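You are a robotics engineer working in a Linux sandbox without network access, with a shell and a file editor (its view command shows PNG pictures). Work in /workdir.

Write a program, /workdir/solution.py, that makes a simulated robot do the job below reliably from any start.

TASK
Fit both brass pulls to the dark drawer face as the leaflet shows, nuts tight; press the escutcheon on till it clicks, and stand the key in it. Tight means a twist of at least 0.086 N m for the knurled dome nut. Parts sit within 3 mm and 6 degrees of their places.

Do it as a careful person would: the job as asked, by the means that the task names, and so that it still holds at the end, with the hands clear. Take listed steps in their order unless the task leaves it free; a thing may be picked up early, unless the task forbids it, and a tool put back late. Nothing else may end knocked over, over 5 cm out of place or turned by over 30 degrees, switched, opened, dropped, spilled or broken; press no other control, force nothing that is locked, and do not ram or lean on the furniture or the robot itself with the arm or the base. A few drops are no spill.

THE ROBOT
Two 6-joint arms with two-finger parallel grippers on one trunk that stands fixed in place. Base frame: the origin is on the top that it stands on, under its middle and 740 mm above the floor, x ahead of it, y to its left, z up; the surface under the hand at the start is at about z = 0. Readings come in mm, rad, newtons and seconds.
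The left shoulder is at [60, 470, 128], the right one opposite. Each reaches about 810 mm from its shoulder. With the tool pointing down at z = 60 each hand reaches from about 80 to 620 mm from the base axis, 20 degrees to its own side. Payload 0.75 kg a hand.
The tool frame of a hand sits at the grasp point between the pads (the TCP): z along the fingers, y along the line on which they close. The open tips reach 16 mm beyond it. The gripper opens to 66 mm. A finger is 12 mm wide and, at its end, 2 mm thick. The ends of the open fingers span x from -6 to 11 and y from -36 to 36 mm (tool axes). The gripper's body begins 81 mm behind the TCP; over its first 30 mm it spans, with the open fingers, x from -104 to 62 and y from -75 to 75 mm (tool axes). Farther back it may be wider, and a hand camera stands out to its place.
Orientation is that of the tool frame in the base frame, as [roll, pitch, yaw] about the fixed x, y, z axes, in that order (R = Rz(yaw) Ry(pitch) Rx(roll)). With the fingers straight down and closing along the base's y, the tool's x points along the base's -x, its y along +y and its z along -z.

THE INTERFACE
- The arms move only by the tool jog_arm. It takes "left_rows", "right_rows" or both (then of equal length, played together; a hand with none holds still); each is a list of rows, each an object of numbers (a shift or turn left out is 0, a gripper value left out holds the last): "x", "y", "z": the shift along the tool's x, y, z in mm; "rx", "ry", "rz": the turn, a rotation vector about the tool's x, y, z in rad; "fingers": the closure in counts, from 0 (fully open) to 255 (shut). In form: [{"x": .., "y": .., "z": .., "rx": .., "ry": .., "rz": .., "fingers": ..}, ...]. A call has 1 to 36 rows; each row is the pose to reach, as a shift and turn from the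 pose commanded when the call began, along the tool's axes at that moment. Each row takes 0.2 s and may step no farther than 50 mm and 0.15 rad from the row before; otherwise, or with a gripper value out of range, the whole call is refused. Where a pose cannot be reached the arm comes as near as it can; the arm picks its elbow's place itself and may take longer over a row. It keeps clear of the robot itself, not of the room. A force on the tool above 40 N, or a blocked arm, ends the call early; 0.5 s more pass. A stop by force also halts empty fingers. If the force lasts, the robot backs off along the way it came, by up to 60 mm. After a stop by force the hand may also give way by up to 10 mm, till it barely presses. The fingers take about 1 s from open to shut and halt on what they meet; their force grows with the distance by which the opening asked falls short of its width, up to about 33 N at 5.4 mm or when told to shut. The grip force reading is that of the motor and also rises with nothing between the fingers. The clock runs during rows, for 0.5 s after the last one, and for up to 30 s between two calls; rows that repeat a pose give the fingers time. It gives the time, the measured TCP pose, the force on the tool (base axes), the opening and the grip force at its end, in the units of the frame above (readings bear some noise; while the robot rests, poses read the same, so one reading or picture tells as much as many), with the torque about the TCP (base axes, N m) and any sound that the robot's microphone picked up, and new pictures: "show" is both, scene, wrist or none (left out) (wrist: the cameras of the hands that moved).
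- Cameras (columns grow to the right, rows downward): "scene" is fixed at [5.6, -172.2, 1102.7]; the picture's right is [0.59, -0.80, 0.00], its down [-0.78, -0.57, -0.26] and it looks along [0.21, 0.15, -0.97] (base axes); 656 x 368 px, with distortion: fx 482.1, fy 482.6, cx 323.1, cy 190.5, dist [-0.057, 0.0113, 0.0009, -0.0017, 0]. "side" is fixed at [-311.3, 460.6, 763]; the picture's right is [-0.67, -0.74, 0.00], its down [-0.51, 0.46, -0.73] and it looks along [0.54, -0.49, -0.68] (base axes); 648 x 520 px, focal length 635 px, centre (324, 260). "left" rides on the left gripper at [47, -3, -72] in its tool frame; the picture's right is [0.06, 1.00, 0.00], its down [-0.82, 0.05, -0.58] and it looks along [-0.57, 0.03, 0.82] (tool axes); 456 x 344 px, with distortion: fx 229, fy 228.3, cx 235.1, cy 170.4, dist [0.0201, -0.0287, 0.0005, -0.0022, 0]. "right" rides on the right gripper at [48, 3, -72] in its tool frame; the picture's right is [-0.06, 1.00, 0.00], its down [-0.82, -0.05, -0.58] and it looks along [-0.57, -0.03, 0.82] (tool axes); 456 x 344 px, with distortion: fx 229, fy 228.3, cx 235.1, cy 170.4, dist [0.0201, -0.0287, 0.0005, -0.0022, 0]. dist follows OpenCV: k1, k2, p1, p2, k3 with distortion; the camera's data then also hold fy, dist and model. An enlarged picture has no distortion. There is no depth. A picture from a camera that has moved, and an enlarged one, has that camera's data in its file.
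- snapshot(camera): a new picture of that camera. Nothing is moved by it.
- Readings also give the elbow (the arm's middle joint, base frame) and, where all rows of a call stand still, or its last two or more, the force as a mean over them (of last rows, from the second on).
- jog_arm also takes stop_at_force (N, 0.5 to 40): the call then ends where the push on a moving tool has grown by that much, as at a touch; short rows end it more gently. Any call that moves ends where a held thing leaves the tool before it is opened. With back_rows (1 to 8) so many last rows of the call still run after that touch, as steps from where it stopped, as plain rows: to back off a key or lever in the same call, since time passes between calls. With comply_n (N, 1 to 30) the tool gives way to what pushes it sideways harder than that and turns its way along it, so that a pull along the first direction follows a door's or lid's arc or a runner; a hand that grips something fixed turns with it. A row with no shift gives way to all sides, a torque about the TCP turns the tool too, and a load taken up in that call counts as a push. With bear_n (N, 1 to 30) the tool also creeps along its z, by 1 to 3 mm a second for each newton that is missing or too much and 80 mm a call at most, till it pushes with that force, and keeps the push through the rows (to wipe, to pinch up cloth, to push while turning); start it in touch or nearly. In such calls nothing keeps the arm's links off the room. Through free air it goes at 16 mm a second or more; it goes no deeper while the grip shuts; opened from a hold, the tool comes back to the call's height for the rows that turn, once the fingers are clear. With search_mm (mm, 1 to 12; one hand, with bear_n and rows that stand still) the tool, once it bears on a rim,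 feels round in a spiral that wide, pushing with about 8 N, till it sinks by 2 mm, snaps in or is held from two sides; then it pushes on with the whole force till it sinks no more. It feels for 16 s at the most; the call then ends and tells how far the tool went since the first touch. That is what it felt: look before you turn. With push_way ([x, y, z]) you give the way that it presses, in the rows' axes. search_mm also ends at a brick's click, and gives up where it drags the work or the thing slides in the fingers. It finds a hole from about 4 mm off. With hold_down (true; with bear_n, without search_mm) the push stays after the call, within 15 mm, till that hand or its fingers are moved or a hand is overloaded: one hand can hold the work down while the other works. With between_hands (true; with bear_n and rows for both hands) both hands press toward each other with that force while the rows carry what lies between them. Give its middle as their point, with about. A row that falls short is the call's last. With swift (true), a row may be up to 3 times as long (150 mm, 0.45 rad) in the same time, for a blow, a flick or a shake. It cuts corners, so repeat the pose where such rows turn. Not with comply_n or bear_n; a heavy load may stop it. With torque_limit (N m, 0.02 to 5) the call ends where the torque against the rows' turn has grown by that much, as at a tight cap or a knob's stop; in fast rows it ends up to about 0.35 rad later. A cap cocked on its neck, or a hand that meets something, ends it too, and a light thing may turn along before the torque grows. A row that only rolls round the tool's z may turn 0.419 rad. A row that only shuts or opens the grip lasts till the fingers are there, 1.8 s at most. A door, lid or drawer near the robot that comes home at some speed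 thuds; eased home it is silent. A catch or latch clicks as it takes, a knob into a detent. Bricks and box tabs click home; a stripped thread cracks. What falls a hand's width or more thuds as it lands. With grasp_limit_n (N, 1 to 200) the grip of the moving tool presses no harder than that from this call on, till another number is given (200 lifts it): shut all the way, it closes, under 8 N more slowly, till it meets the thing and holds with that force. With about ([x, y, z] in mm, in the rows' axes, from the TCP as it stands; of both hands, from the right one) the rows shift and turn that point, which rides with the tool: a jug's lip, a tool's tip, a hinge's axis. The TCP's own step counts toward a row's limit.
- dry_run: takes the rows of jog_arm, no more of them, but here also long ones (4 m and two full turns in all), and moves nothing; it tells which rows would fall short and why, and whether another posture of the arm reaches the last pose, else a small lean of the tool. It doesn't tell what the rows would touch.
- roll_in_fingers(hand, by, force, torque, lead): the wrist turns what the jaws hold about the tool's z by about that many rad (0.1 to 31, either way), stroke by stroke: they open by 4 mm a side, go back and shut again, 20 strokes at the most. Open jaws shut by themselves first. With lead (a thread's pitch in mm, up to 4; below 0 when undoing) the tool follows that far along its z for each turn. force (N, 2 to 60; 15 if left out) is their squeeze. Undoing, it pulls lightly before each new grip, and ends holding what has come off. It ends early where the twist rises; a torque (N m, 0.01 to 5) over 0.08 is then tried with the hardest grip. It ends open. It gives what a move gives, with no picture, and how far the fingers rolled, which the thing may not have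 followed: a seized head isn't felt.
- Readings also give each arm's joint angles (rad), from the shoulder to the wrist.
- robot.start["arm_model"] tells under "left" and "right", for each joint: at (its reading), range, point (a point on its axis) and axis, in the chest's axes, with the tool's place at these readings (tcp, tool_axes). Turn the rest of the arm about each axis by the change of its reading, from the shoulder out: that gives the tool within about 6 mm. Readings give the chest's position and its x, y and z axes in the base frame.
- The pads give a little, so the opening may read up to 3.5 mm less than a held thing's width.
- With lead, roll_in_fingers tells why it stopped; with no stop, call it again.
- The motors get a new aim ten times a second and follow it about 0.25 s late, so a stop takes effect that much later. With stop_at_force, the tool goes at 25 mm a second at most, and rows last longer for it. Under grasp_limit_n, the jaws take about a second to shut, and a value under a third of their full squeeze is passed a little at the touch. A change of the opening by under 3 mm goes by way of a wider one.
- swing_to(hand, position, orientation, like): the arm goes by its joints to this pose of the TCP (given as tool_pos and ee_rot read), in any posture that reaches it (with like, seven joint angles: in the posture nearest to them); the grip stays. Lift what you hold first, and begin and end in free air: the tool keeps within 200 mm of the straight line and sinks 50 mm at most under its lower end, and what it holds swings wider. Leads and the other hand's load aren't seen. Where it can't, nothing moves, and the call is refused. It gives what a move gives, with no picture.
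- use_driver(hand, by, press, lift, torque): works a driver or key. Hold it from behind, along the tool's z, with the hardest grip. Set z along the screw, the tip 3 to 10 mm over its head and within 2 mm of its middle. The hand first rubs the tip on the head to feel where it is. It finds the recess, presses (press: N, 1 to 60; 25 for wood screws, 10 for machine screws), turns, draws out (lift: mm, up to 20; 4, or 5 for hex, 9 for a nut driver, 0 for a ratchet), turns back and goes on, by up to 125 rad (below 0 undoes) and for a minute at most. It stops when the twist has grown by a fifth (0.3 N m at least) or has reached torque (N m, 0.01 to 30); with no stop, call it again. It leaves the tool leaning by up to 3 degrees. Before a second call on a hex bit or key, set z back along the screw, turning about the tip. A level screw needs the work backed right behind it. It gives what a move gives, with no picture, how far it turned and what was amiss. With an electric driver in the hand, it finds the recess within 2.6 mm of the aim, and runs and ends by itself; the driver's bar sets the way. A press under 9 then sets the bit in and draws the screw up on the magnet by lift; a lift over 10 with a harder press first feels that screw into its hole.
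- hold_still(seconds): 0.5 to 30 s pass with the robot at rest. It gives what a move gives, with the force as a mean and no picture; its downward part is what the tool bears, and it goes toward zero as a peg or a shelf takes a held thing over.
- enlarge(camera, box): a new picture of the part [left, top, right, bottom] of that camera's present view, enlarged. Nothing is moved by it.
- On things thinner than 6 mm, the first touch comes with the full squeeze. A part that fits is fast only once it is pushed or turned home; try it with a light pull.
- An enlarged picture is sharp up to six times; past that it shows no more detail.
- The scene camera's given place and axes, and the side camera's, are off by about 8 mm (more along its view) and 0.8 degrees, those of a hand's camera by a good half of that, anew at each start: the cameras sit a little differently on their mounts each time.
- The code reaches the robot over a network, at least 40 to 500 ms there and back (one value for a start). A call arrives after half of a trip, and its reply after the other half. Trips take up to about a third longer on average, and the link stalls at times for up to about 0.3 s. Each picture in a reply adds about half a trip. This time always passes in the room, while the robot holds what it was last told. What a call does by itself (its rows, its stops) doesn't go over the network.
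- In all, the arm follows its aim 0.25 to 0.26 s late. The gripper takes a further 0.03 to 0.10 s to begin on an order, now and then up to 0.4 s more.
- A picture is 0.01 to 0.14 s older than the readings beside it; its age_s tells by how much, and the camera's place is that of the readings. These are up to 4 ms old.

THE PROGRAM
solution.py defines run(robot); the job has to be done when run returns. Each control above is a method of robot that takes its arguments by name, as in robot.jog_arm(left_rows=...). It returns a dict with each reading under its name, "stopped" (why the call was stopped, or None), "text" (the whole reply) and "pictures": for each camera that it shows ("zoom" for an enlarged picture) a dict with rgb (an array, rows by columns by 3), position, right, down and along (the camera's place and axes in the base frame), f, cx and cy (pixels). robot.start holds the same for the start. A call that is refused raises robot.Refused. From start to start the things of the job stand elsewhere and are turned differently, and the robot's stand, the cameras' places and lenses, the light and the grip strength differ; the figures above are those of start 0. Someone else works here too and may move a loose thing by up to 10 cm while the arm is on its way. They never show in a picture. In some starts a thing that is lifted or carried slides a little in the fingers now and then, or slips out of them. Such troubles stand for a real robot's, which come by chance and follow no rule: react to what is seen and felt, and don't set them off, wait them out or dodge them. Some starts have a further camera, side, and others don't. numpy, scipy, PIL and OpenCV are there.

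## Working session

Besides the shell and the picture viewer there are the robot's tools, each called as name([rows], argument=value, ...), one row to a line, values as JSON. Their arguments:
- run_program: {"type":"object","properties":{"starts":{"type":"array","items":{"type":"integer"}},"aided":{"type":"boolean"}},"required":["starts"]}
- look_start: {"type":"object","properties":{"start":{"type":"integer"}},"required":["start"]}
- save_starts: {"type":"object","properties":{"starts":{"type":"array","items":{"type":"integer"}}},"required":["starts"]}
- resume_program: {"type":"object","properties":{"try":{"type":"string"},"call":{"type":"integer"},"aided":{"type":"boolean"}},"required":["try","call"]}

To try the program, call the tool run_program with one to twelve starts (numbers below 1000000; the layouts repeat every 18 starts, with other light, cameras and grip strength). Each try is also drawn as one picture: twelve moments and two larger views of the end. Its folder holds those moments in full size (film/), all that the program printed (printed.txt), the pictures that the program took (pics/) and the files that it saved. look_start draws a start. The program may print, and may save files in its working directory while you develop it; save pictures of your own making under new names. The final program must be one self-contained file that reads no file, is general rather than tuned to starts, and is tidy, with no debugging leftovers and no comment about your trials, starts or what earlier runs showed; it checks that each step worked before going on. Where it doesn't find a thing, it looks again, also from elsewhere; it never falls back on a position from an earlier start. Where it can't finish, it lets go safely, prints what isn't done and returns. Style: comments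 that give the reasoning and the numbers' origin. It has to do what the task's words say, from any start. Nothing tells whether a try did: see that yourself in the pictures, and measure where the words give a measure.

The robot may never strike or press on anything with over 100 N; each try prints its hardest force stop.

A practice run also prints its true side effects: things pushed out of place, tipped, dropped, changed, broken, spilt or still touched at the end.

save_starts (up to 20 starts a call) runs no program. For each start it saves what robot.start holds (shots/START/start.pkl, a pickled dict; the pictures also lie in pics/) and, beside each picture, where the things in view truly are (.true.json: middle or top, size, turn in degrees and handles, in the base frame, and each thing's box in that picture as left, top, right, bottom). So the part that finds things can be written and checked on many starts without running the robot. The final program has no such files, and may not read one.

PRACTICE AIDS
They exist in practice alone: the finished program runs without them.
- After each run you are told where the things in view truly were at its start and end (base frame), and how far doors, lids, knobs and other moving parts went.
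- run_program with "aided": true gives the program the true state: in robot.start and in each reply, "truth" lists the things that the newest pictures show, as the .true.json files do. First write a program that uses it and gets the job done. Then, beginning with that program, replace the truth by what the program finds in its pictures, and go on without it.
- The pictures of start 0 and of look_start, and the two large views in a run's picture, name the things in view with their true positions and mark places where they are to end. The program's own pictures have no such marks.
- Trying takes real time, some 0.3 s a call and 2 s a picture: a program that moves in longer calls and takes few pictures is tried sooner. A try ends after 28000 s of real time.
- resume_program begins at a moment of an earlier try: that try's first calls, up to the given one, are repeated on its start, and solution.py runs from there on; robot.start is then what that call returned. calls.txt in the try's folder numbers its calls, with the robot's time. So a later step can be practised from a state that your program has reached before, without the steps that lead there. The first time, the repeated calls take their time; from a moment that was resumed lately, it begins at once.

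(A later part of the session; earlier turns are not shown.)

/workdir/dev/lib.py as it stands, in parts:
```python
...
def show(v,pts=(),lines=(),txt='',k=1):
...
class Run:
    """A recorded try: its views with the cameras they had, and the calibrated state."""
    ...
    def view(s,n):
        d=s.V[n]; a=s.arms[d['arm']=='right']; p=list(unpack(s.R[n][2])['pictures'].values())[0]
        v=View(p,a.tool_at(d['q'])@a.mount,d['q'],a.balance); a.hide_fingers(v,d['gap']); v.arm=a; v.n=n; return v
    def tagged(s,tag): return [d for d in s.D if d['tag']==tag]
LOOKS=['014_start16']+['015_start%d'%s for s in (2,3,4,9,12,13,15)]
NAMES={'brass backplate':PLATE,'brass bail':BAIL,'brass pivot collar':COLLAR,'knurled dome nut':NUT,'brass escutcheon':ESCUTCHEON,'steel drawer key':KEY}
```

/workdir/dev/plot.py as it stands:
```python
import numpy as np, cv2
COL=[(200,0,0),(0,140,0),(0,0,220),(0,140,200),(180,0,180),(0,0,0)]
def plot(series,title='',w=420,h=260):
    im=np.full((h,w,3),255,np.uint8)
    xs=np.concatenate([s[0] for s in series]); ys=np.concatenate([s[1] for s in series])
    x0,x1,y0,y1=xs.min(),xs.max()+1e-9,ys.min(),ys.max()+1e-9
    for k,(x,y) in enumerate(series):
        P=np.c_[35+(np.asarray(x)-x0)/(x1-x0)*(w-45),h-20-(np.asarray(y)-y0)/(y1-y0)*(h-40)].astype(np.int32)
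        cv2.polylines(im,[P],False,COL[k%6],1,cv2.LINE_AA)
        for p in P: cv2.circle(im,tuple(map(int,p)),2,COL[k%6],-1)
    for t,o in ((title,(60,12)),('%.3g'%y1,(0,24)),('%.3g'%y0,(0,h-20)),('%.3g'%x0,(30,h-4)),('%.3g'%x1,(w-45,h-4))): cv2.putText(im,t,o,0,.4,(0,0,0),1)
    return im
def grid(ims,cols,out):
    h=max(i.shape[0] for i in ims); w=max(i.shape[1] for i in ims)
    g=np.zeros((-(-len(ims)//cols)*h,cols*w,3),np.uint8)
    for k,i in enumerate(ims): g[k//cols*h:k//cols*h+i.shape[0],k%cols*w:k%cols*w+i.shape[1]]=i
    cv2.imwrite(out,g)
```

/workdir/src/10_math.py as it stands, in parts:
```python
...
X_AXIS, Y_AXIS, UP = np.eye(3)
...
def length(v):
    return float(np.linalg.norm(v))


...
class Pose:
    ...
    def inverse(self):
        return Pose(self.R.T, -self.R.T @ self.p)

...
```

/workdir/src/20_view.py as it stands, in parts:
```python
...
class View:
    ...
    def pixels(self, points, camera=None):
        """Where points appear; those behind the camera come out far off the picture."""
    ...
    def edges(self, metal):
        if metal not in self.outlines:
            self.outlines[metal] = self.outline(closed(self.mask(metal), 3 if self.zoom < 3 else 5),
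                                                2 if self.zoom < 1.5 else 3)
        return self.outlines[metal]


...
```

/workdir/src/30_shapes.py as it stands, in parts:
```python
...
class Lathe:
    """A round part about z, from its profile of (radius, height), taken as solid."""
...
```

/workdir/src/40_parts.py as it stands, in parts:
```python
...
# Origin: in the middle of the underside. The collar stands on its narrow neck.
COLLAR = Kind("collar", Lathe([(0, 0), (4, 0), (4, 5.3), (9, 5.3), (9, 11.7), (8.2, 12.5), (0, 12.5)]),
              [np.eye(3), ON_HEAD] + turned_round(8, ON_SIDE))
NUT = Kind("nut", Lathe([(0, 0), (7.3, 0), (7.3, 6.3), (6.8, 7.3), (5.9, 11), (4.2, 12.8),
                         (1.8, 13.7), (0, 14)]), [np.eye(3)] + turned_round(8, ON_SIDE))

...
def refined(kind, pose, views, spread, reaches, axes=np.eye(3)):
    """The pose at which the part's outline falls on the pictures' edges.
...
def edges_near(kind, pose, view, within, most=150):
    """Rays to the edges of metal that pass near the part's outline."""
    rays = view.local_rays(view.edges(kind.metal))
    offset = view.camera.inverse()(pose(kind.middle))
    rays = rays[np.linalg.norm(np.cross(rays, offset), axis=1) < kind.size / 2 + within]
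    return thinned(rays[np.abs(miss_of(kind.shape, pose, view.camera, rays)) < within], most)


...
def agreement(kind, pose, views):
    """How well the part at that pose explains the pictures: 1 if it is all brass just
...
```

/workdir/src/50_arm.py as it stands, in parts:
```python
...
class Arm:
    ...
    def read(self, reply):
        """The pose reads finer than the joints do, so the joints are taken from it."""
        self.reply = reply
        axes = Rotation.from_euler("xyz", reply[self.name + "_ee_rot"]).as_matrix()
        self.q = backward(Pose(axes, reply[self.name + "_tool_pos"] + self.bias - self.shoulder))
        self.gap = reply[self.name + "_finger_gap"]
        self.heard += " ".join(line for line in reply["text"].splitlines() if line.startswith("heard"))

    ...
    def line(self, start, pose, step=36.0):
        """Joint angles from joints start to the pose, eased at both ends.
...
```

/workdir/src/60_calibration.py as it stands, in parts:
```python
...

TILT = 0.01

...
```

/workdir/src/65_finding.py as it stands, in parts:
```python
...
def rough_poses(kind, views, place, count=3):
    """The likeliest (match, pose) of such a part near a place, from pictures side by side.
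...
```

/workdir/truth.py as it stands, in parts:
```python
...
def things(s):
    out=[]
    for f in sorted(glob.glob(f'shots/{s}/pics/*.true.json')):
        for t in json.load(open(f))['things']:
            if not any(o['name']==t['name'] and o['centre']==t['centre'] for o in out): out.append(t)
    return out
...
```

```bash
cd /workdir; cat src/65_finding.py src/80_job.py; cat dev/harness.py dev/x4.py dev/lib.py dev/build.py
```

```text
# ---------------------------------------------------------------- finding parts

class Thing:
    """Something loose: at first only a patch of metal, after a close look a known part."""

    def __init__(self, metal, points):
        self.metal, self.points = metal, thinned(points, 200)
        centre, radius = cv2.minEnclosingCircle(np.float32(points[:, :2]))
        self.place, self.size = np.r_[centre, points[:, 2].mean()], 2 * radius
        self.height = 72.0 if metal == "steel" else 30.0
        self.kind = None

    def covers(self, other):
        """Whether most of the other lies within a centimetre of it, as parallax may put it."""
        gaps = np.linalg.norm(other.points[:, None, :2] - self.points[:, :2], axis=2).min(1)
        return self.metal == other.metal and np.median(gaps) < 10


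def metal_patches(view):
    """(metal, the height at which it is likely to lie, pixels) in a wide picture."""
    for patch in patches(closed(view.faint_brass & ~view.hidden, 3), 25):
        yield "brass", 10.0, patch
    # Steel is grey like paper and stains, but the key alone stands over brown wood.
    for patch in patches(view.steel & ~view.hidden, 25):
        around = thinned(patch, 100)[:, None] + ring(0, 0, 5, 8)
        brown, plain = view.sample(view.brown, around)
        beside = plain & ~view.sample(view.grey, around)[0]
        if len(patch) < 1000 and beside.any() and brown[beside].mean() > 0.8:
            yield "steel", 55.0, patch


def sightings(views, room):
    """The loose things in the survey's pictures, each from its best picture."""
    found = []
    for view in views:
        border = grown(view.hidden, 3)
        border[:3] = border[-3:] = border[:, :3] = border[:, -3:] = True
        for metal, height, patch in metal_patches(view):
            thing = Thing(metal, view.ground(patch, height))
            steepness = -unit(thing.place - view.camera.p)[2]
            if (steepness > 0.55 and 8 < thing.size < 220 and room.at(room.open, thing.place)
                    and room.in_sight(view.camera.p, thing.place, room.fixed)):
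                found.append((steepness - border[patch[:, 1], patch[:, 0]].any(), thing))
    things = []
    for _, thing in sorted(found, key=lambda item: -item[0]):
        if not any(other.covers(thing) for other in things):
            things.append(thing)
    return things


def rough_poses(kind, views, place, count=3):
    """The likeliest (match, pose) of such a part near a place, from pictures side by side.

    Both pictures are laid on level planes, where they coincide at the part's own
    height, and its silhouettes are slid over them."""
    cell, silhouettes = kind.silhouettes
    slack = int(25 / cell)
    steps = np.arange(-slack - len(silhouettes[0]) // 2, slack + len(silhouettes[0]) // 2 + 1) * cell
    plane = np.stack(np.meshgrid(steps + place[0], steps + place[1], [0.0], indexing="ij"), -1)[:, :, 0]
    best = [(-1.0, None)] * len(silhouettes)
    for height in np.arange(max(place[2] - 15, 2), place[2] + 18, 4):
        shown = [view.sample(view.mask(kind.metal), view.pixels(plane + UP * height)) for view in views]
        seen = sum(plain for _, plain in shown)
        laid = np.float32(sum((metal - 0.5) * plain for metal, plain in shown) / np.maximum(seen, 1))
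        for n, (axes, silhouette) in enumerate(zip(kind.attitudes, silhouettes)):
            _, match, _, (column, row) = cv2.minMaxLoc(cv2.matchTemplate(laid, silhouette, cv2.TM_CCORR))
            if match > best[n][0]:
                middle = np.r_[place[:2] + (np.array([row, column]) - slack) * cell, height]
                best[n] = match, Pose(axes, middle - axes @ kind.middle)
    return sorted(best, key=lambda item: -item[0])[:count]


# ---------------------------------------------------------------- knowing the bench

# Poses for the survey, as for fanned(). Between them the two hands see the whole bench.
# They stay above anything on it, and the upper arm never leans back toward the wall.
SWEEP = [(15, 330, 240, 12), (8, 450, 235, 10), (40, 460, 235, 10), (68, 450, 225, 10),
         (58, 320, 240, 12), (75, 230, 260, 25), (96, 258, 255, 16), (0, 230, 260, 25)]
PARKED = (5, 300, 240, 10)
# Calibration views of the studs, as (wrist roll, tilt, distance). Most are close to the
# postures used in fitting; the tilted and far ones tell the joints' errors apart.
STUDIES = [(0, 0, 170), (0, 0.3, 230), (1.2, -0.25, 180), (1.2, 0, 170), (2.5, 0, 175), (1.6, 0.3, 260),
           (0, -0.3, 200), (-1.2, 0, 170), (-1.6, 0.3, 240), (-2.5, 0, 175)]


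class Bench:
    """The two arms, the drawer face and the loose things, as far as they are known."""

    def __init__(self, robot):
        self.arms = [Arm(robot, "left"), Arm(robot, "right")]
        self.room = Room(self.arms)
        self.face = None
        self.things = []

    def park(self, arm):
        if length(arm.tool.p - fanned(arm, *PARKED).p) > 30:
            self.room.go(arm, fanned(arm, *PARKED), rest=0)

    def use(self, arm):
        """Only one arm is ever over the middle of the bench."""
        for other in self.arms:
            if other is not arm:
                self.park(other)
        return arm

    def refurnish(self):
        self.room.furnish([(thing.place, thing.size / 2 + 4, thing.height) for thing in self.things])

    def sweep(self, arm, shift=0.0):
        """The survey's pictures from one hand, with the headings shifted by some degrees."""
        views = []
        self.use(arm).grip(WIDEST)
        for heading, *rest in SWEEP:
            pose = fanned(arm, heading + shift, *rest)
            if self.room.admits(arm, pose):
                self.room.go(arm, pose)
                views.append(arm.look())
        return views

    def study(self, arm):
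        """Wide and enlarged pictures of the studs that the arm can work on."""
        places = [self.face((x, 4, 10)) for x in (-105, 105)]
        places = [place for place in places if length((place - arm.shoulder)[:2]) < 610]
        views = []
        self.use(arm)
        for n, (roll, tilt, distance) in enumerate(STUDIES):
            for place in np.roll(places, n, axis=0):
                heading = angle_about(UP, X_AXIS, place - arm.shoulder)
                pose = sighting_pose(arm, place, heading + roll, tilt, distance)
                if self.room.admits(arm, pose):
                    self.room.go(arm, pose)
                    views += [arm.look(), arm.look(place, 130)]
                    break
        return views

    def learn(self):
        """Surveys the bench, and calibrates both arms against the drawer face."""
        for arm in self.arms:
            arm.anchor()
            self.park(arm)
        survey = {arm: self.sweep(arm) for arm in self.arms}
        fingers = {arm: fit_mount(arm, survey[arm]) for arm in self.arms}
        for arm in self.arms:
            balance_colours(arm, survey[arm])
        everything = sum(survey.values(), [])
        self.face, _ = calibrate(self.arms, survey, fingers, rough_face(everything), [None])
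        self.room.chart(everything, self.face)
        self.things = sightings(everything, self.room)
        self.refurnish()
        views = {arm: survey[arm] + self.study(arm) for arm in self.arms[::-1]}
        self.face, misfit = calibrate(self.arms, views, fingers, self.face, [None, 6, 4, 3, 2])
        if misfit > 1:
            raise Trouble("the pictures of the drawer face do not agree with one another")
        self.room.chart(everything, self.face)
        self.things = sightings(everything, self.room)
        self.refurnish()

    def close_views(self, place, size, arms, tilt=0.1):
        """Two enlarged pictures of a place, by the first of the arms that can see it."""
        for arm in arms:
            poses = viewpoints(self.room, arm, place, size, tilt)
            if poses:
                views = []
                if self.use(arm).gap < WIDEST - 3:
                    arm.grip(WIDEST)
                for pose in poses:
                    self.room.go(arm, pose)
                    views.append(arm.look(place, max(size + 35, 70)))
                return views
        raise Trouble("neither arm can get a view of it")


# ======== development only ========
import pickle, time, traceback, sys, base64, zlib
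np.set_printoptions(precision=2, suppress=True, linewidth=170)
class Rec:
    """Records every reply; pictures go in as PNG."""
    def __init__(s, robot):
        s._r = robot; s.start = robot.start; s.Refused = robot.Refused; s._f = open('rec.pkl', 'wb'); s.n = 0; s.t = 0
        s._put('start', {}, robot.start)
    def _put(s, name, kw, r):
        r = dict(r)
        if r.get('pictures'):
            r['pictures'] = {k: dict(p, rgb=cv2.imencode('.png', p['rgb'], [cv2.IMWRITE_PNG_COMPRESSION, 1])[1]) for k, p in r['pictures'].items()}
        s.t = r.get('time_s', s.t)
        pickle.dump((name, kw, r), s._f); s._f.flush()
    def __getattr__(s, name):
        def call(**kw):
            r = s.last = getattr(s._r, name)(**kw); s.n += 1; s._put(name, kw, r); return r
        return call
REC = [None]; _LOG = []; _DATA = []
def log(*a):
    if not _LOG: _LOG.append(open('log.txt', 'w'))
    print('[%d %.0f]' % (REC[0].n, REC[0].t), *a, file=_LOG[0], flush=True)
def keep(tag, **kw):
    if not _DATA: _DATA.append(open('data.pkl', 'wb'))
    pickle.dump(dict(kw, tag=tag, n=REC[0].n), _DATA[0]); _DATA[0].flush()
_follow = Arm.follow
def _follow_logged(s, path, rest=2, learn=False):
    kw = dict(rest=rest, learn=learn)
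    q0 = s.q; learned = s.learned.copy()
    try: _follow(s, path, **kw)
    finally: keep('follow', arm=s.name, q0=q0, path=np.array(path), aim=s.aim, q=s.q, learned=learned, kw=kw, F=s.reply[s.name + '_contact_force'], T=s.reply[s.name + '_torque'])
Arm.follow = _follow_logged
_look=Arm.look
def _look_logged(s,*a):
    v=_look(s,*a); v.n=REC[0].n; keep('view',arm=s.name,q=s.q,cam=(v.camera.R,v.camera.p),gap=s.gap,balance=s.balance,args=a); return v
Arm.look=_look_logged
def state(b):
    return dict(face=(b.face.R,b.face.p),arms=[(a.offsets,(a.base.R,a.base.p),a.mount.R,a.mount.p,a.balance,a.bias,a.learned,a.given_mount.R) for a in b.arms])
def run(robot):
    robot=REC[0]=Rec(robot); b=Bench(robot); t=time.process_time()
    b.learn(); log('face',b.face.p,b.face.yaw*57.3,'cpu',time.process_time()-t,[(a.offsets*57.3,a.base.p-a.shoulder) for a in b.arms]); keep('state',**state(b))
    for th in sorted(b.things,key=lambda t:-t.place[1]):
        try:
            for tilt in ([.1] if th.metal=='brass' else [.25,-.25]):
                V=b.close_views(th.place,th.size,sorted(b.arms,key=lambda a:length(a.shoulder-th.place)),tilt); keep('thing',metal=th.metal,place=th.place,size=th.size,views=[v.n for v in V]); log(th.metal,th.place,th.size)
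        except Trouble as e: log('TROUBLE',th.place,e)
    for a in b.arms: b.park(a)
import os,sys,glob,pickle,warnings; sys.path.insert(0,'/workdir/dev')
for _f in sorted(glob.glob('/workdir/src/*.py')): exec(compile(open(_f).read(),_f,'exec'))
from plot import plot,grid
np.set_printoptions(precision=2,suppress=True,linewidth=170)
def show(v,pts=(),lines=(),txt='',k=1):
    im=np.clip(v.rgb,0,255).astype(np.uint8)[:,:,::-1].copy()
    im[v.hidden]=im[v.hidden]//2+np.uint8([40,0,0])
    if k!=1: im=cv2.resize(im,None,fx=k,fy=k,interpolation=cv2.INTER_CUBIC)
    C=[(0,255,0),(255,0,255),(255,255,0),(0,0,255)]
    for n,P in enumerate(pts):
        for p in np.asarray(P).reshape(-1,2): cv2.circle(im,tuple(np.int32((p*k+(k-1)/2)*16).tolist()),10,C[n%4],-1,cv2.LINE_AA,4)
    for P in lines: cv2.polylines(im,[np.int32((np.asarray(P)*k+(k-1)/2)*16)],False,(0,0,255),1,cv2.LINE_AA,4)
    cv2.putText(im,txt,(3,14),0,.45,(0,255,0),1); return im
def stream(f):
    out=[]
    with open(f,'rb') as h:
        while True:
            try: out.append(pickle.load(h))
            except EOFError: return out
def unpack(r):
    r=dict(r)
    if r.get('pictures'): r['pictures']={k:dict(p,rgb=cv2.imdecode(p['rgb'],1)) for k,p in r['pictures'].items()}
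    return r
class Fake:
    def __init__(s,start): s.start=start
def shot(n): return pickle.load(open('/workdir/shots/%d/start.pkl'%n,'rb'))
def load_views(run,CAMQ=True):
    R=stream('/workdir/runs/%s/rec.pkl'%run); D=stream('/workdir/runs/%s/data.pkl'%run); st=unpack(R[0][2])
    arms=[Arm(Fake(st),h) for h in('left','right')]; out={a:[] for a in arms}
    for d in D:
        if d['tag']=='view':
            a=arms[d['arm']=='right']; p=list(unpack(R[d['n']][2])['pictures'].values())[0]
            if CAMQ:
                M=Pose(turn((-.4902,-.4612,1.4594) if a.side>0 else (-.4696,-.4979,1.5742)),(47.47,-a.side*2.85,-71.7))
                d['q']=backward((Pose(orthonormal(np.c_[p['right'],p['down'],p['along']]),p['position'])@M.inverse()).moved(-a.shoulder))
            v=View(p,a.tool_at(d['q'])@a.mount,d['q']); v.what=d['what']; a.hide_fingers(v,66); out[a].append(v)
    return arms,out
def calibrated(s):
    arms,V=load_views('008_start%d'%s); A,R,p=pickle.load(open('/workdir/v/cal%d.pkl'%s,'rb'))
    for a,(o,r,mR,mp) in zip(arms,A):
        a.offsets,a.rise,a.mount=o,r,Pose(mR,mp)
        for v in V[a]: v.camera=a.tool_at(v.joints)@a.mount; a.hide_fingers(v,66)
    return arms,V,Pose(R,p)
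class Run:
    """A recorded try: its views with the cameras they had, and the calibrated state."""
    def __init__(s,name):
        s.name=name; s.R=stream('/workdir/runs/%s/rec.pkl'%name); s.D=stream('/workdir/runs/%s/data.pkl'%name)
        s.start=unpack(s.R[0][2]); s.n=int(name.split('start')[1]); s.V={d['n']:d for d in s.D if d['tag']=='view'}
        st=[d for d in s.D if d['tag']=='state']
        if st:
            st=st[0]
            if os.path.exists('/workdir/v/st_%s.pkl'%name): st=pickle.load(open('/workdir/v/st_%s.pkl'%name,'rb'))
            s.face=Pose(*st['face']); s.learned_at=st['n']
            if 'arm_model' not in s.start: s.start['arm_model']=shot(0)['arm_model']; s.start['pictures']=shot(s.n%18)['pictures']
            s.arms=[Arm(Fake(s.start),h) for h in('left','right')]
            for a,(o,r,R,p,b,bias,l,g) in zip(s.arms,st['arms']): a.offsets,a.base,a.mount,a.balance=o,(Pose(*r) if isinstance(r,tuple) else Pose(p=a.shoulder+UP*r)),Pose(R,p),b
    def view(s,n):
        d=s.V[n]; a=s.arms[d['arm']=='right']; p=list(unpack(s.R[n][2])['pictures'].values())[0]
        v=View(p,a.tool_at(d['q'])@a.mount,d['q'],a.balance); a.hide_fingers(v,d['gap']); v.arm=a; v.n=n; return v
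    def tagged(s,tag): return [d for d in s.D if d['tag']==tag]
LOOKS=['014_start16']+['015_start%d'%s for s in (2,3,4,9,12,13,15)]
NAMES={'brass backplate':PLATE,'brass bail':BAIL,'brass pivot collar':COLLAR,'knurled dome nut':NUT,'brass escutcheon':ESCUTCHEON,'steel drawer key':KEY}
# build.py [extra dev files...] -> solution.py ; with no args builds the final program
import sys,glob
s=''.join(open(f).read() for f in sorted(glob.glob('/workdir/src/*.py')))
if len(sys.argv)>1:
    for f in ['dev/harness.py']+sys.argv[1:]: s+='\n'+open('/workdir/'+f).read()
open('/workdir/solution.py','w').write(s); compile(s,'solution.py','exec'); print(len(s.splitlines()),'lines')
```

View /workdir/start0/pics/000_scene.png

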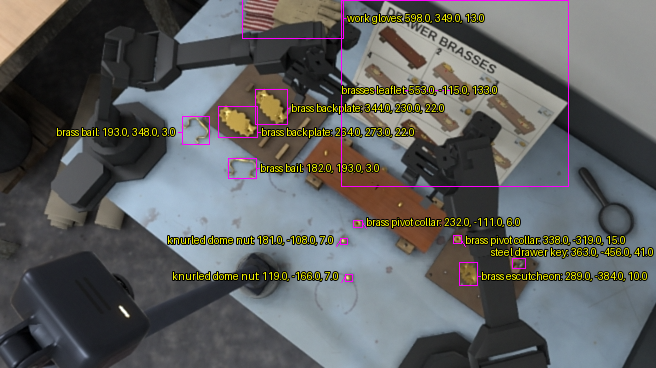

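```bash
cd /workdir; cat truth.py; cat dev/t18.py dev/t21.py dev/t22.py dev/t19.py; python - <<'E'
import sys; sys.path.insert(0,'.')
from truth import things
import json
T=things(3)
print(json.dumps(T[:3] if isinstance(T,list) else list(T.items())[:3])[:1500])
E
```

```text
import json,glob
def things(s):
    out=[]
    for f in sorted(glob.glob(f'shots/{s}/pics/*.true.json')):
        for t in json.load(open(f))['things']:
            if not any(o['name']==t['name'] and o['centre']==t['centre'] for o in out): out.append(t)
    return out
if __name__=='__main__':
    for s in range(18):
        T=things(s)
        print('--',s)
        for n in ['brass backplate','brass bail','brass pivot collar','knurled dome nut','brass escutcheon','steel drawer key','brasses leaflet']:
            print('  ',n.split()[-1][:6],' '.join('(%d,%d,%d%s%s)'%(*t['centre'], '' if n.split()[-1] in('collar','nut') else ' y%d'%t['yaw'],' t%d'%t['tilt'] if t['tilt'] else '') for t in T if t['name']==n),end=' |')
        print()
from lib import *
from truth import things
import time
out=[]
for name in LOOKS:
    r=Run(name); T=[t for t in things(r.n) if t['name'] in NAMES]; print('--',name)
    for d in r.tagged('thing'):
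        t=min(T,key=lambda o:length(o['centre'][:2]-d['place'][:2])); kind=NAMES[t['name']]
        if length(t['centre'][:2]-d['place'][:2])>30: continue
        V=[r.view(n) for n in d['views']]; res=[]
        for m,p in rough_poses(kind,V,d['place']):
            p=refined(kind,p,V,[4,4,4,.2,.2,.2],[4,2,1,.7]); res.append((agreement(kind,p,V),m,p))
        a,m,p=max(res,key=lambda x:x[0]); out.append((name,d,t,p.R,p.p))
        if name in LOOKS[:2]: print(V[0].arm.name[0],kind.name[:6],'m%.2f a%.2f'%(m,a),p(kind.middle)-t['centre'],'low %.1f'%p(kind.shape.cloud)[:,2].min(),'tilt %.0f/%d'%(p.tilt*57.3,t['tilt']))
    if name==LOOKS[1]: break
from lib import *
from truth import things
for name in LOOKS:
    r=Run(name); st=r.tagged('state')[0]; print(name,r.start['chest position'],[a.shoulder for a in r.arms],[x[5] for x in st['arms']])
    if name==LOOKS[0]:
        for d in r.tagged('follow')[3:30:9]:
            print(d['arm'],(d['q']*1000).round(),r.R[d['n']][2][d['arm']+'_joint angles'])
        print(r.start['arm_model']['left'])
T={}
for name in LOOKS:
    r=Run(name); T=[t for t in things(r.n) if t['name'] in NAMES]; E={'left':[],'right':[]}
    for d in r.tagged('thing'):
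        t=min(T,key=lambda o:length(o['centre'][:2]-d['place'][:2])); kind=NAMES[t['name']]
        if length(t['centre'][:2]-d['place'][:2])>30 or kind in(KEY,COLLAR) or t['tilt']>5: continue
        V=[r.view(n) for n in d['views']]; m,p=rough_poses(kind,V,d['place'])[0]; p=refined(kind,p,V,[4,4,4,.1,.1,.2],[4,2,1])
        E[V[0].arm.name].append(np.r_[t['centre'][:2]-V[0].arm.shoulder[:2],(p(kind.middle)-t['centre'])[:2]])
    for h,e in E.items():
        e=np.array(e); A=np.concatenate([[[1,0,-y],[0,1,x]] for x,y,_,_ in e]); b=e[:,2:].ravel(); x=np.linalg.lstsq(A,b,rcond=None)[0]
        print(name,h,len(e),'shift',x[:2],'rot %.2f'%(x[2]*57.3),'res %.2f'%np.std(A@x-b),end=' | ')
    print()
import lib
from lib import *
from t20 import recal
lib.TILT=float(sys.argv[1])
for name in LOOKS[:int(sys.argv[2])]:
    r=Run(name); V,fingers,f0,m=recal(r)
    print(name,r.face.p[:2],'%.2f m%.3f'%(r.face.yaw*57.3,m),*['\n    %s %s %s'%(a.offsets*57.3,a.base.p-a.shoulder,turn_of(a.base.R)[:2]*57.3) for a in r.arms],flush=True)
    if len(sys.argv)>3: pickle.dump(dict(n=r.learned_at,face=(r.face.R,r.face.p),arms=[(a.offsets,(a.base.R,a.base.p),a.mount.R,a.mount.p,a.balance,0,0,0) for a in r.arms]),open('v/st_%s.pkl'%name,'wb'))
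from lib import *
from truth import things
ims=[]
for name in LOOKS[:3]:
    r=Run(name); T=[t for t in things(r.n) if t['name'] in NAMES]
    for d in r.tagged('thing'):
        t=min(T,key=lambda o:length(o['centre'][:2]-d['place'][:2])); kind=NAMES[t['name']]
        if length(t['centre'][:2]-d['place'][:2])>30 or not(kind is COLLAR or (kind is NUT and t['tilt']) or (kind is KEY and name==LOOKS[0])): continue
        v=r.view(d['views'][0]); im=show(v,[v.edges(kind.metal)]); c=v.pixels(d['place'])
        cv2.drawContours(im,cv2.findContours(np.uint8(v.mask(kind.metal)),cv2.RETR_LIST,cv2.CHAIN_APPROX_NONE)[0],-1,(255,0,255))
        im=cv2.getRectSubPix(im,(220,220),tuple(c)); cv2.putText(im,'%d t%d'%(r.n,t['tilt']),(3,14),0,.5,(0,0,255)); ims.append(im)
grid(ims,6,'v/a.png')
[{"name": "brass backplate", "centre": [285.0, 384.0, 21.0], "size": [100.0, 50.0, 6.0], "yaw": -94.0, "tilt": 21, "foot_top_z": [8.0, 34.0], "box": [451, 29, 475, 65]}, {"name": "brass bail", "centre": [172.0, 221.0, 3.0], "size": [72.0, 45.0, 8.0], "yaw": -171.0, "tilt": 3, "foot_top_z": [-2.0, 9.0]}, {"name": "brass backplate", "centre": [357.0, 385.0, 22.0], "size": [100.0, 50.0, 6.0], "yaw": -90.0, "tilt": 0, "foot_top_z": [19.0, 25.0], "box": [426, 93, 479, 135]}]
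```

```bash
cd /workdir; python truth.py | sed 's/backpl/P/;s/collar/C/;s/escutc/E/;s/leafle/L/' ; cat dev/t20.py
```

```text
-- 0
   P (264,273,22 y-91) (344,230,22 y-106) |   bail (182,193,3 y118 t3) (193,348,3 y79 t3) |   C (232,-111,6) (338,-319,15) (433,-373,6) (321,-469,15) |   nut (379,-87,7) (181,-108,7) (119,-166,7) (197,-527,7) |   E (289,-384,10 y-112) |   key (363,-456,41 y-90 t4) |   L (553,-115,133 y-87) |
-- 1
   P (277,423,22 y-89) (371,423,22 y-94) |   bail (369,302,11 y160 t9) (183,288,3 y-179 t3) |   C (408,133,6) (138,42,6) (72,-275,6) (434,-300,6) |   nut (207,132,7) (336,-221,16) (242,160,7) (277,-242,16) |   E (356,-161,20 y-96) |   key (363,-256,41 y-90 t4) |   L (569,110,133 y-93) |
-- 2
   P (233,416,22 y-80) (307,435,22 y-90) |   bail (125,94,3 y9 t3) (347,310,12 y52 t3) |   C (419,-211,6) (335,-129,6) (75,-294,6) (130,-46,6) |   nut (126,-175,7) (248,-196,16) (335,-389,7 t90) (193,45,7) |   E (311,-214,20 y-87) |   key (313,-306,41 y-90 t4) |   L (473,32,133 y-86) |
-- 3
   P (285,384,21 y-94 t21) (357,385,22 y-90) |   bail (172,221,3 y-171 t3) (437,331,9 y83 t16) |   C (293,-256,15) (176,-355,6) (209,-219,8 t90) (204,-381,8 t90) |   nut (491,-426,7) (396,-41,7) (117,-53,7) (195,-170,7) |   E (364,-283,19 y-83 t22) |   key (363,-356,41 y-90 t4) |   L (556,-53,133 y-91) |
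-- 4
   P (272,385,22 y-90) (347,365,22 y-83) |   bail (353,222,18 y126 t26) (176,335,3 y-17 t3) |   C (141,-58,6) (178,-342,6) (91,-92,6) (184,-260,6) |   nut (384,77,7) (475,-216,7) (294,-351,16) (110,-271,7) |   E (311,-265,10 y-94) |   key (363,-356,41 y-90 t4) |   L (535,40,133 y-97) |
-- 5
   P (222,371,22 y-99) (326,370,19 y-84 t17) |   bail (147,175,3 y-165 t3) (330,234,17 y-78 t18) |   C (213,-253,15) (195,-476,6) (236,-357,15) (341,-97,6) |   nut (334,-53,7) (192,-20,7) (348,-190,7) (147,-196,7) |   E (311,-252,20 y-80) |   key (313,-356,41 y-90 t4) |   L (496,-2,133 y-96) |
-- 6
   P (275,436,22 y-95) (357,435,22 y-90) |   bail (361,308,22 y23 t5) (188,298,3 y-104 t3) |   C (163,-267,6) (479,-243,6) (208,-98,6) (435,-323,6) |   nut (258,-216,16) (122,-146,7) (195,-210,7) (208,-171,7 t90) |   E (309,-231,10 y-71) |   key (363,-306,41 y-90 t4) |   L (504,27,133 y-91) |
-- 7
   P (272,285,22 y-90) (369,271,21 y-85 t22) |   bail (168,32,3 y64 t3) (190,286,7 y-6 t9) |   C (391,-99,6) (213,-170,6) (294,-368,15) (315,-428,15) |   nut (37,-330,7) (195,-277,7) (541,-407,7) (475,-457,7) |   E (362,-350,20 y-95) |   key (363,-456,41 y-90 t4) |   L (563,-97,133 y-83) |
-- 8
   P (273,373,22 y-87) (381,368,19 y-85 t15) |   bail (161,65,3 y67 t3) (178,193,3 y-169 t3) |   C (290,-372,15) (308,-189,6) (193,-414,6) (497,-290,6) |   nut (240,-70,7) (375,-68,7) (174,-335,7) (163,-198,7) |   E (291,-301,10 y-117) |   key (363,-356,41 y-90 t4) |   L (535,-9,133 y-86) |
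-- 9
   P (222,435,22 y-90) (303,421,22 y-103) |   bail (200,268,15 y131 t25) (107,293,3 y91 t3) |   C (184,129,6) (378,-330,6) (31,-273,6) (239,-426,6) |   nut (134,-174,7) (60,-122,7) (347,-12,7) (176,-158,16) |   E (243,-249,10 y-92) |   key (313,-306,41 y-90 t4) |   L (494,44,133 y-85) |
-- 10
   P (269,370,22 y-91) (354,371,22 y-83) |   bail (179,64,3 y169 t3) (182,300,3 y129 t3) |   C (401,-268,15) (232,-3,6) (431,-185,6) (72,-205,6) |   nut (124,-292,7) (132,-19,7) (381,-32,7) (354,-463,7) |   E (296,-280,10 y-125) |   key (363,-356,41 y-90 t4) |   L (579,60,133 y-91) |
-- 11
   P (275,420,22 y-94) (366,417,22 y-82) |   bail (193,65,3 y-32 t3) (343,247,9 y7 t16) |   C (235,-3,6) (407,-441,6) (96,-16,6) (322,-416,6) |   nut (414,-10,7) (476,-322,7) (120,-355,7) (193,-101,7) |   E (283,-220,10 y-56) |   key (363,-306,41 y-90 t4) |   L (581,56,133 y-84) |
-- 12
   P (287,468,21 y-92 t20) (367,467,22 y-95) |   bail (210,180,3 y-80 t3) (227,344,15 y-36 t16) |   C (213,7,6) (98,-208,6) (162,-350,6) (497,-252,6) |   nut (409,63,7) (277,-98,7) (75,-58,7) (399,21,7) |   E (358,-208,10 y-92) |   key (363,-256,41 y-90 t4) |   L (557,113,133 y-84) |
-- 13
   P (286,371,21 y-92 t21) (379,371,19 y-89 t16) |   bail (370,244,12 y131 t3) (198,389,3 y-90 t3) |   C (427,-16,6) (432,-64,6) (212,-221,8 t90) (137,-180,6) |   nut (189,-280,7) (274,-380,16) (101,-334,7) (228,-37,7) |   E (304,-319,10 y-82) |   key (363,-356,41 y-90 t4) |   L (583,-89,133 y-85) |
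-- 14
   P (272,385,22 y-90) (357,385,22 y-90) |   bail (369,232,12 y60 t3) (186,353,6 y-151 t8) |   C (459,-231,6) (383,-15,6) (386,-61,6) (246,-425,6) |   nut (184,-289,7) (171,-107,7) (460,-420,7) (313,-322,16) |   E (302,-267,10 y-95) |   key (363,-356,41 y-90 t4) |   L (562,27,133 y-93) |
-- 15
   P (272,435,22 y-90) (349,412,22 y-81) |   bail (166,53,3 y-26 t3) (183,306,3 y20 t3) |   C (241,-24,6) (457,-231,6) (431,-277,6) (150,-130,6) |   nut (391,126,7) (322,-399,7) (296,-140,7 t90) (228,-92,7) |   E (279,-231,14 y-120 t13) |   key (363,-306,41 y-90 t4) |   L (549,42,133 y-100) |
-- 16
   P (222,485,22 y-90) (321,482,21 y-97 t21) |   bail (353,346,16 y-155 t9) (137,310,3 y100 t3) |   C (313,-377,6) (148,58,6) (271,-331,6 t180) (112,-205,6) |   nut (93,64,7) (167,16,7) (143,-158,7) (389,-27,7) |   E (247,-168,10 y-75) |   key (313,-256,41 y-90 t4) |   L (532,151,133 y-89) |
-- 17
   P (222,335,22 y-90) (321,324,21 y-80 t20) |   bail (317,170,17 y-62 t19) (138,53,3 y-44 t3) |   C (257,-332,15) (206,-309,15) (389,-316,6) (361,-156,6) |   nut (365,-230,7) (210,-356,16) (138,-90,7) (132,-193,7) |   E (312,-318,20 y-78) |   key (313,-406,41 y-90 t4) |   L (510,-20,133 y-92) |
from lib import *
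from truth import things
import time
def recal(r,rounds=([None],[None,6,4,3,2])):
    arms=r.arms=[Arm(Fake(r.start),h) for h in('left','right')]
    N=[n for n in r.V if n<=r.learned_at]; V={a:[r.view(n) for n in N if r.V[n]['arm']==a.name] for a in arms}
    S={a:V[a][:8] for a in arms}; fingers={a:fit_mount(a,S[a]) for a in arms}
    for a in arms: balance_colours(a,S[a])
    face,_=calibrate(arms,S,fingers,rough_face(sum(S.values(),[])),rounds[0]); f0=face
    for a in arms:
        for v in V[a][8:]: v.sort_colours(a.balance); v.camera=a.tool_at(v.joints)@a.mount; a.hide_fingers(v,66)
    face,m=calibrate(arms,V,fingers,face,rounds[1]); r.face=face
    return V,fingers,f0,m
if __name__=='__main__':
    r=Run(LOOKS[0]); V,fingers,f0,m=recal(r); print(f0.p,r.face.p,r.face.yaw*57.3,m)
    a=r.arms[0]; ims=[]
    for v in V[a][8:]:
        pts=[face_edges(v,r.face,round(2*v.zoom))]; C=rectangle(-175,175,-52,52); L=[v.pixels(r.face(np.c_[np.linspace(p,q,40),np.zeros(40)])) for p,q in zip(C,np.roll(C,-1,0))]
        if v.zoom<1.2: print(v.joints); 
        ims.append(cv2.resize(show(v,pts+[v.pixels(r.face(STUDS+UP*21))],[l[(abs(l)<3000).all(1)] for l in L]),None,fx=.6,fy=.6,interpolation=cv2.INTER_AREA))
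    grid(ims,5,'v/a.png')
```

```bash
cd /workdir; sed -i 's/^TILT = 0.01$/TILT = 0.003/' src/60_calibration.py; (time python dev/t22.py 0.003 8 save) > v/t22.txt 2>&1 &
cd /workdir; cat > dev/t23.py <<'E'
from lib import *
from truth import things
ims=[]
for name in LOOKS:
    r=Run(name); T=[t for t in things(r.n) if t['name'] in NAMES]
    for d in r.tagged('thing'):
        t=min(T,key=lambda o:length(o['centre'][:2]-d['place'][:2])); kind=NAMES[t['name']]
        if length(t['centre'][:2]-d['place'][:2])>30 or not(kind is COLLAR or (kind is NUT and t['tilt'])): continue
        v=r.view(d['views'][0]); im=show(v); c=v.pixels(d['place'])
        im=cv2.getRectSubPix(im,(170,170),tuple(c)); cv2.putText(im,'%d %s t%d'%(r.n,kind.name[0],t['tilt']),(3,14),0,.5,(0,0,255)); ims.append(im)
grid(ims,8,'v/a.png')
E
python dev/t23.py
```

```text
(no output)
```

View /workdir/v/a.png

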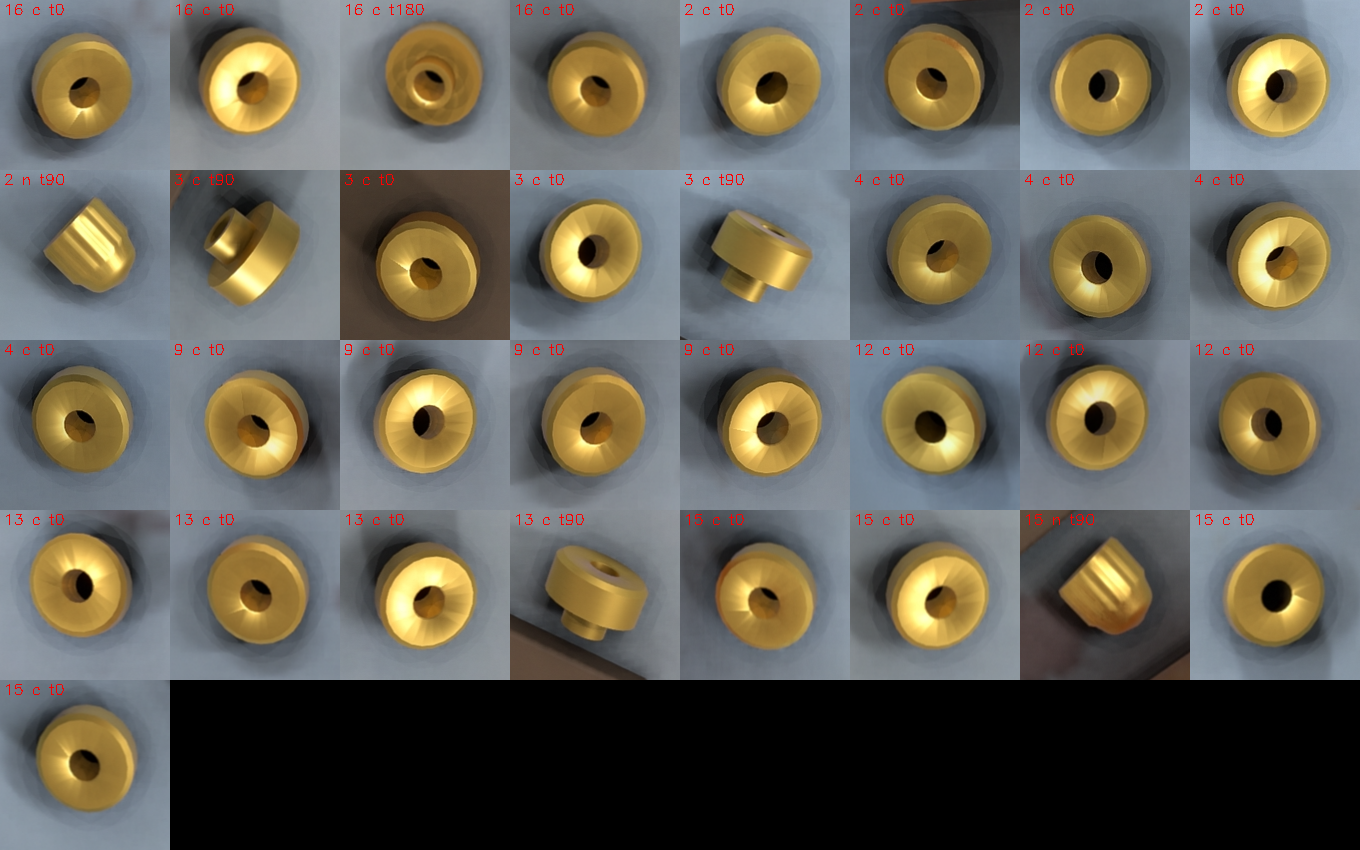

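```bash
cd /workdir; cat dev/plot.py | head -30; cat > dev/t24.py <<'E'
from lib import *
import lib
from truth import things
# outline points of side-lying parts in (r, z) of the fitted pose
ims=[]
for name in ['015_start2','015_start15','015_start3','015_start13']:
    r=Run(name); T=[t for t in things(r.n) if t['name'] in NAMES]
    for d in r.tagged('thing'):
        t=min(T,key=lambda o:length(o['centre'][:2]-d['place'][:2])); kind=NAMES[t['name']]
        if length(t['centre'][:2]-d['place'][:2])>30 or not kind.round or t['tilt']!=90: continue
        V=[r.view(n) for n in d['views']]; res=[]
        for m,p in rough_poses(kind,V,d['place']):
            p=refined(kind,p,V,[4,4,4,.2,.2,.3],[3,2,1,.7]); res.append((agreement(kind,p,V),m,p))
        a,m,p=max(res,key=lambda x:x[0]); print(name,kind.name,'%.2f'%a,p(kind.middle)-t['centre'],p(kind.middle)[2],p.tilt*57.3,t['size'])
        im=np.full((440,440,3),255,np.uint8); f=lambda P:np.int32(np.c_[220+P[:,0]*20,380-P[:,1]*20])
        for k in range(-10,18,2): cv2.line(im,(0,380-k*20),(440,380-k*20),(230,230,230)); cv2.line(im,(220+k*20,0),(220+k*20,440),(230,230,230))
        for v,c in zip(V,[(255,0,0),(0,150,0)]):
            rays=edges_near(kind,p,v,2,400); s=p.inverse()@v.camera; R=rays@s.R.T
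            tt=-(R[:,:2]@s.p[:2])/(R[:,:2]**2).sum(1); P=s.p+R*tt[:,None]; sg=np.sign(P[:,0]*R[:,1]-P[:,1]*R[:,0])
            for q in f(np.c_[sg*np.hypot(P[:,0],P[:,1]),P[:,2]]): cv2.circle(im,tuple(q.tolist()),1,c,-1)
            print('   slope',R[:,2].mean())
        im[(np.abs(kind.shape.figure(*[(a) for a in np.meshgrid((np.arange(440)-220)/20,(380-np.arange(440))/20)]))<.03)]=(0,0,255)
        ims.append(im)
grid(ims,3,'v/a.png')
E
python dev/t24.py; cat v/t22.txt
```

```text
import numpy as np, cv2
COL=[(200,0,0),(0,140,0),(0,0,220),(0,140,200),(180,0,180),(0,0,0)]
def plot(series,title='',w=420,h=260):
    im=np.full((h,w,3),255,np.uint8)
    xs=np.concatenate([s[0] for s in series]); ys=np.concatenate([s[1] for s in series])
    x0,x1,y0,y1=xs.min(),xs.max()+1e-9,ys.min(),ys.max()+1e-9
    for k,(x,y) in enumerate(series):
        P=np.c_[35+(np.asarray(x)-x0)/(x1-x0)*(w-45),h-20-(np.asarray(y)-y0)/(y1-y0)*(h-40)].astype(np.int32)
        cv2.polylines(im,[P],False,COL[k%6],1,cv2.LINE_AA)
        for p in P: cv2.circle(im,tuple(map(int,p)),2,COL[k%6],-1)
    for t,o in ((title,(60,12)),('%.3g'%y1,(0,24)),('%.3g'%y0,(0,h-20)),('%.3g'%x0,(30,h-4)),('%.3g'%x1,(w-45,h-4))): cv2.putText(im,t,o,0,.4,(0,0,0),1)
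    return im
def grid(ims,cols,out):
    h=max(i.shape[0] for i in ims); w=max(i.shape[1] for i in ims)
    g=np.zeros((-(-len(ims)//cols)*h,cols*w,3),np.uint8)
    for k,i in enumerate(ims): g[k//cols*h:k//cols*h+i.shape[0],k%cols*w:k%cols*w+i.shape[1]]=i
    cv2.imwrite(out,g)
015_start2 nut 0.76 [-2.55 -2.66  0.76] 7.757917425528337 4.225064941574786 [15.0, 15.0, 14.0]
   slope -0.9483308323204019
   slope -0.9278248198649545
015_start15 nut 0.91 [ 0.89  1.43 -0.28] 6.718584830064907 92.60656900220826 [15.0, 15.0, 14.0]
   slope 0.11684090725978724
   slope 0.3465072239832672
015_start3 collar 0.93 [ 1.23 -2.2  -1.24] 6.757575498821929 86.40885024890052 [18.0, 18.0, 12.0]
   slope 0.2485357953681128
   slope -0.06677783645007149
015_start3 collar 0.86 [-1.33 -3.03 -0.11] 7.886993617289802 89.77582541099426 [18.0, 18.0, 12.0]
   slope -0.1464903568187817
   slope -0.31771910559621735
015_start13 collar 0.87 [ 5.04  0.71 -0.27] 7.730712550522452 87.411547341621 [18.0, 18.0, 12.0]
   slope -0.3484746726120763
   slope -0.1660913298690977
014_start16 [259.9  104.47] -88.78 m0.145 
    [ 2.29 -0.04  0.08 -3.22  3.13  2.83] [-1.78  3.75  0.18] [-0.01  0.03] 
    [ 1.3  -0.04 -0.07  0.18  0.49  1.81] [10.09 -0.51 -1.21] [0.   0.03]
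```

View /workdir/v/a.png

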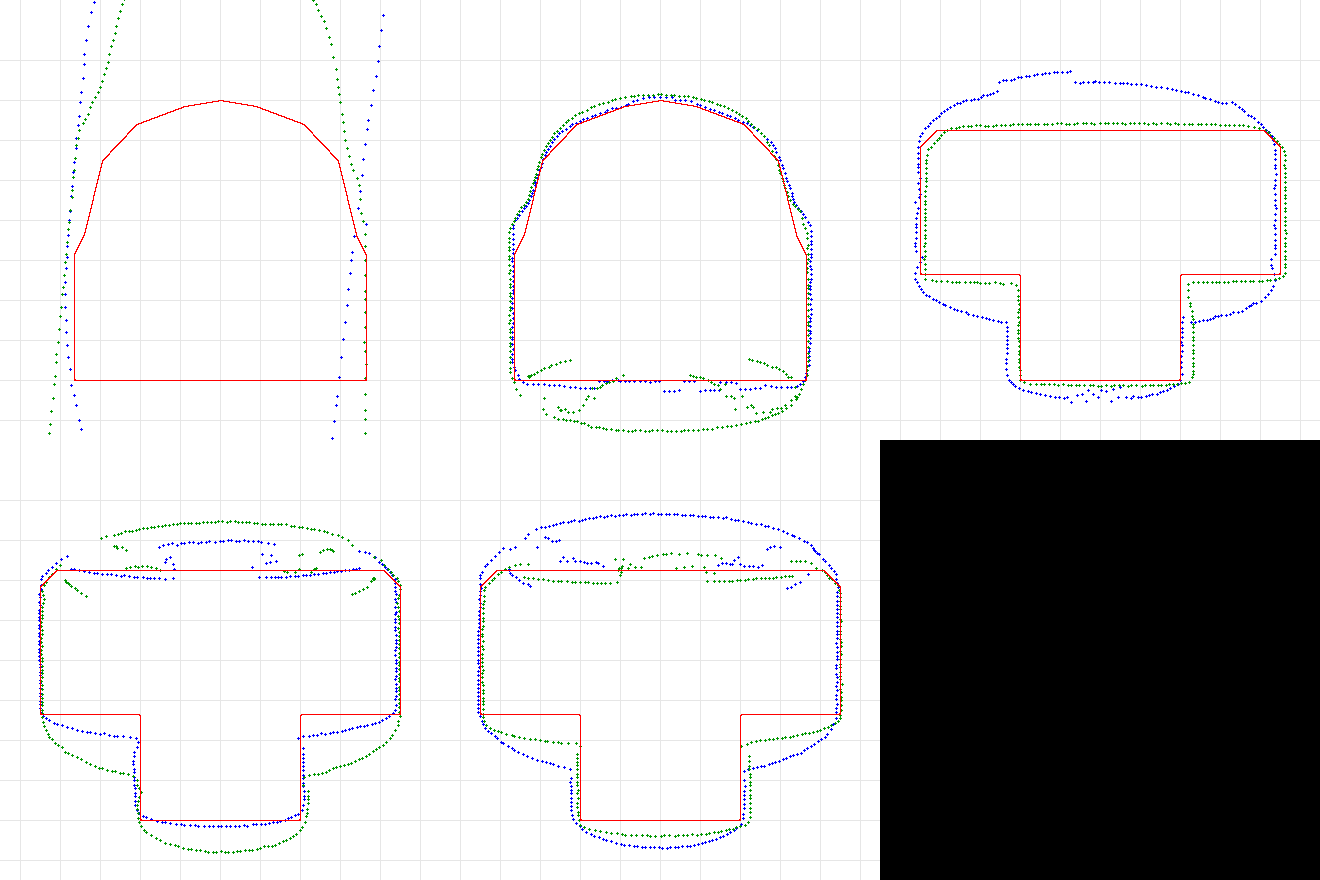

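```bash
cd /workdir; python - <<'E'
import re
p='src/40_parts.py'; s=open(p).read()
s=s.replace("Lathe([(0, 0), (4, 0), (4, 5.3), (9, 5.3)","Lathe([(0, 0), (4.3, 0), (4.3, 5.3), (9, 5.3)")
s=s.replace("""Lathe([(0, 0), (7.3, 0), (7.3, 6.3), (6.8, 7.3), (5.9, 11), (4.2, 12.8),
                         (1.8, 13.7), (0, 14)])""","""Lathe([(0, 0), (7.45, 0), (7.45, 7.6), (6.5, 9), (5.9, 11.2), (4.2, 13),
                         (1.8, 13.9), (0, 14.1)])""")
open(p,'w').write(s)
E
cat > dev/t25.py <<'E'
from lib import *
from truth import things
ims=[]
for name in LOOKS[:3]:
    r=Run(name); t=[t for t in things(r.n) if 'drawer key' in t['name']][0]; print(t)
    for d in r.tagged('thing'):
        if d['metal']!='steel' or length(t['centre'][:2]-d['place'][:2])>30: continue
        for n in d['views']:
            v=r.view(n); im=show(v,[v.edges('steel')]); ims.append(cv2.getRectSubPix(im,(330,330),tuple(v.pixels(d['place']-UP*8))))
grid(ims,4,'v/a.png')
E
python dev/t25.py; cat v/t22.txt
```

```text
{'name': 'steel drawer key', 'centre': [313.0, -256.0, 41.0], 'size': [5.0, 26.0, 59.0], 'yaw': -90.0, 'tilt': 4, 'foot_top_z': [11.0, 71.0]}
{'name': 'steel drawer key', 'centre': [313.0, -306.0, 41.0], 'size': [5.0, 26.0, 59.0], 'yaw': -90.0, 'tilt': 4, 'foot_top_z': [11.0, 71.0]}
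{'name': 'steel drawer key', 'centre': [363.0, -356.0, 41.0], 'size': [5.0, 26.0, 59.0], 'yaw': -90.0, 'tilt': 4, 'foot_top_z': [11.0, 71.0]}
014_start16 [259.9  104.47] -88.78 m0.145 
    [ 2.29 -0.04  0.08 -3.22  3.13  2.83] [-1.78  3.75  0.18] [-0.01  0.03] 
    [ 1.3  -0.04 -0.07  0.18  0.49  1.81] [10.09 -0.51 -1.21] [0.   0.03]
015_start2 [265.57  52.84] -89.30 m0.136 
    [ 1.54  0.16 -0.17 -2.69  0.93  1.95] [-2.77  1.87  0.49] [-0.09 -0.08] 
    [ 1.44  0.6  -0.24 -2.21  1.04 -1.25] [ 9.74  1.81 -1.02] [-0.06 -0.28]
```

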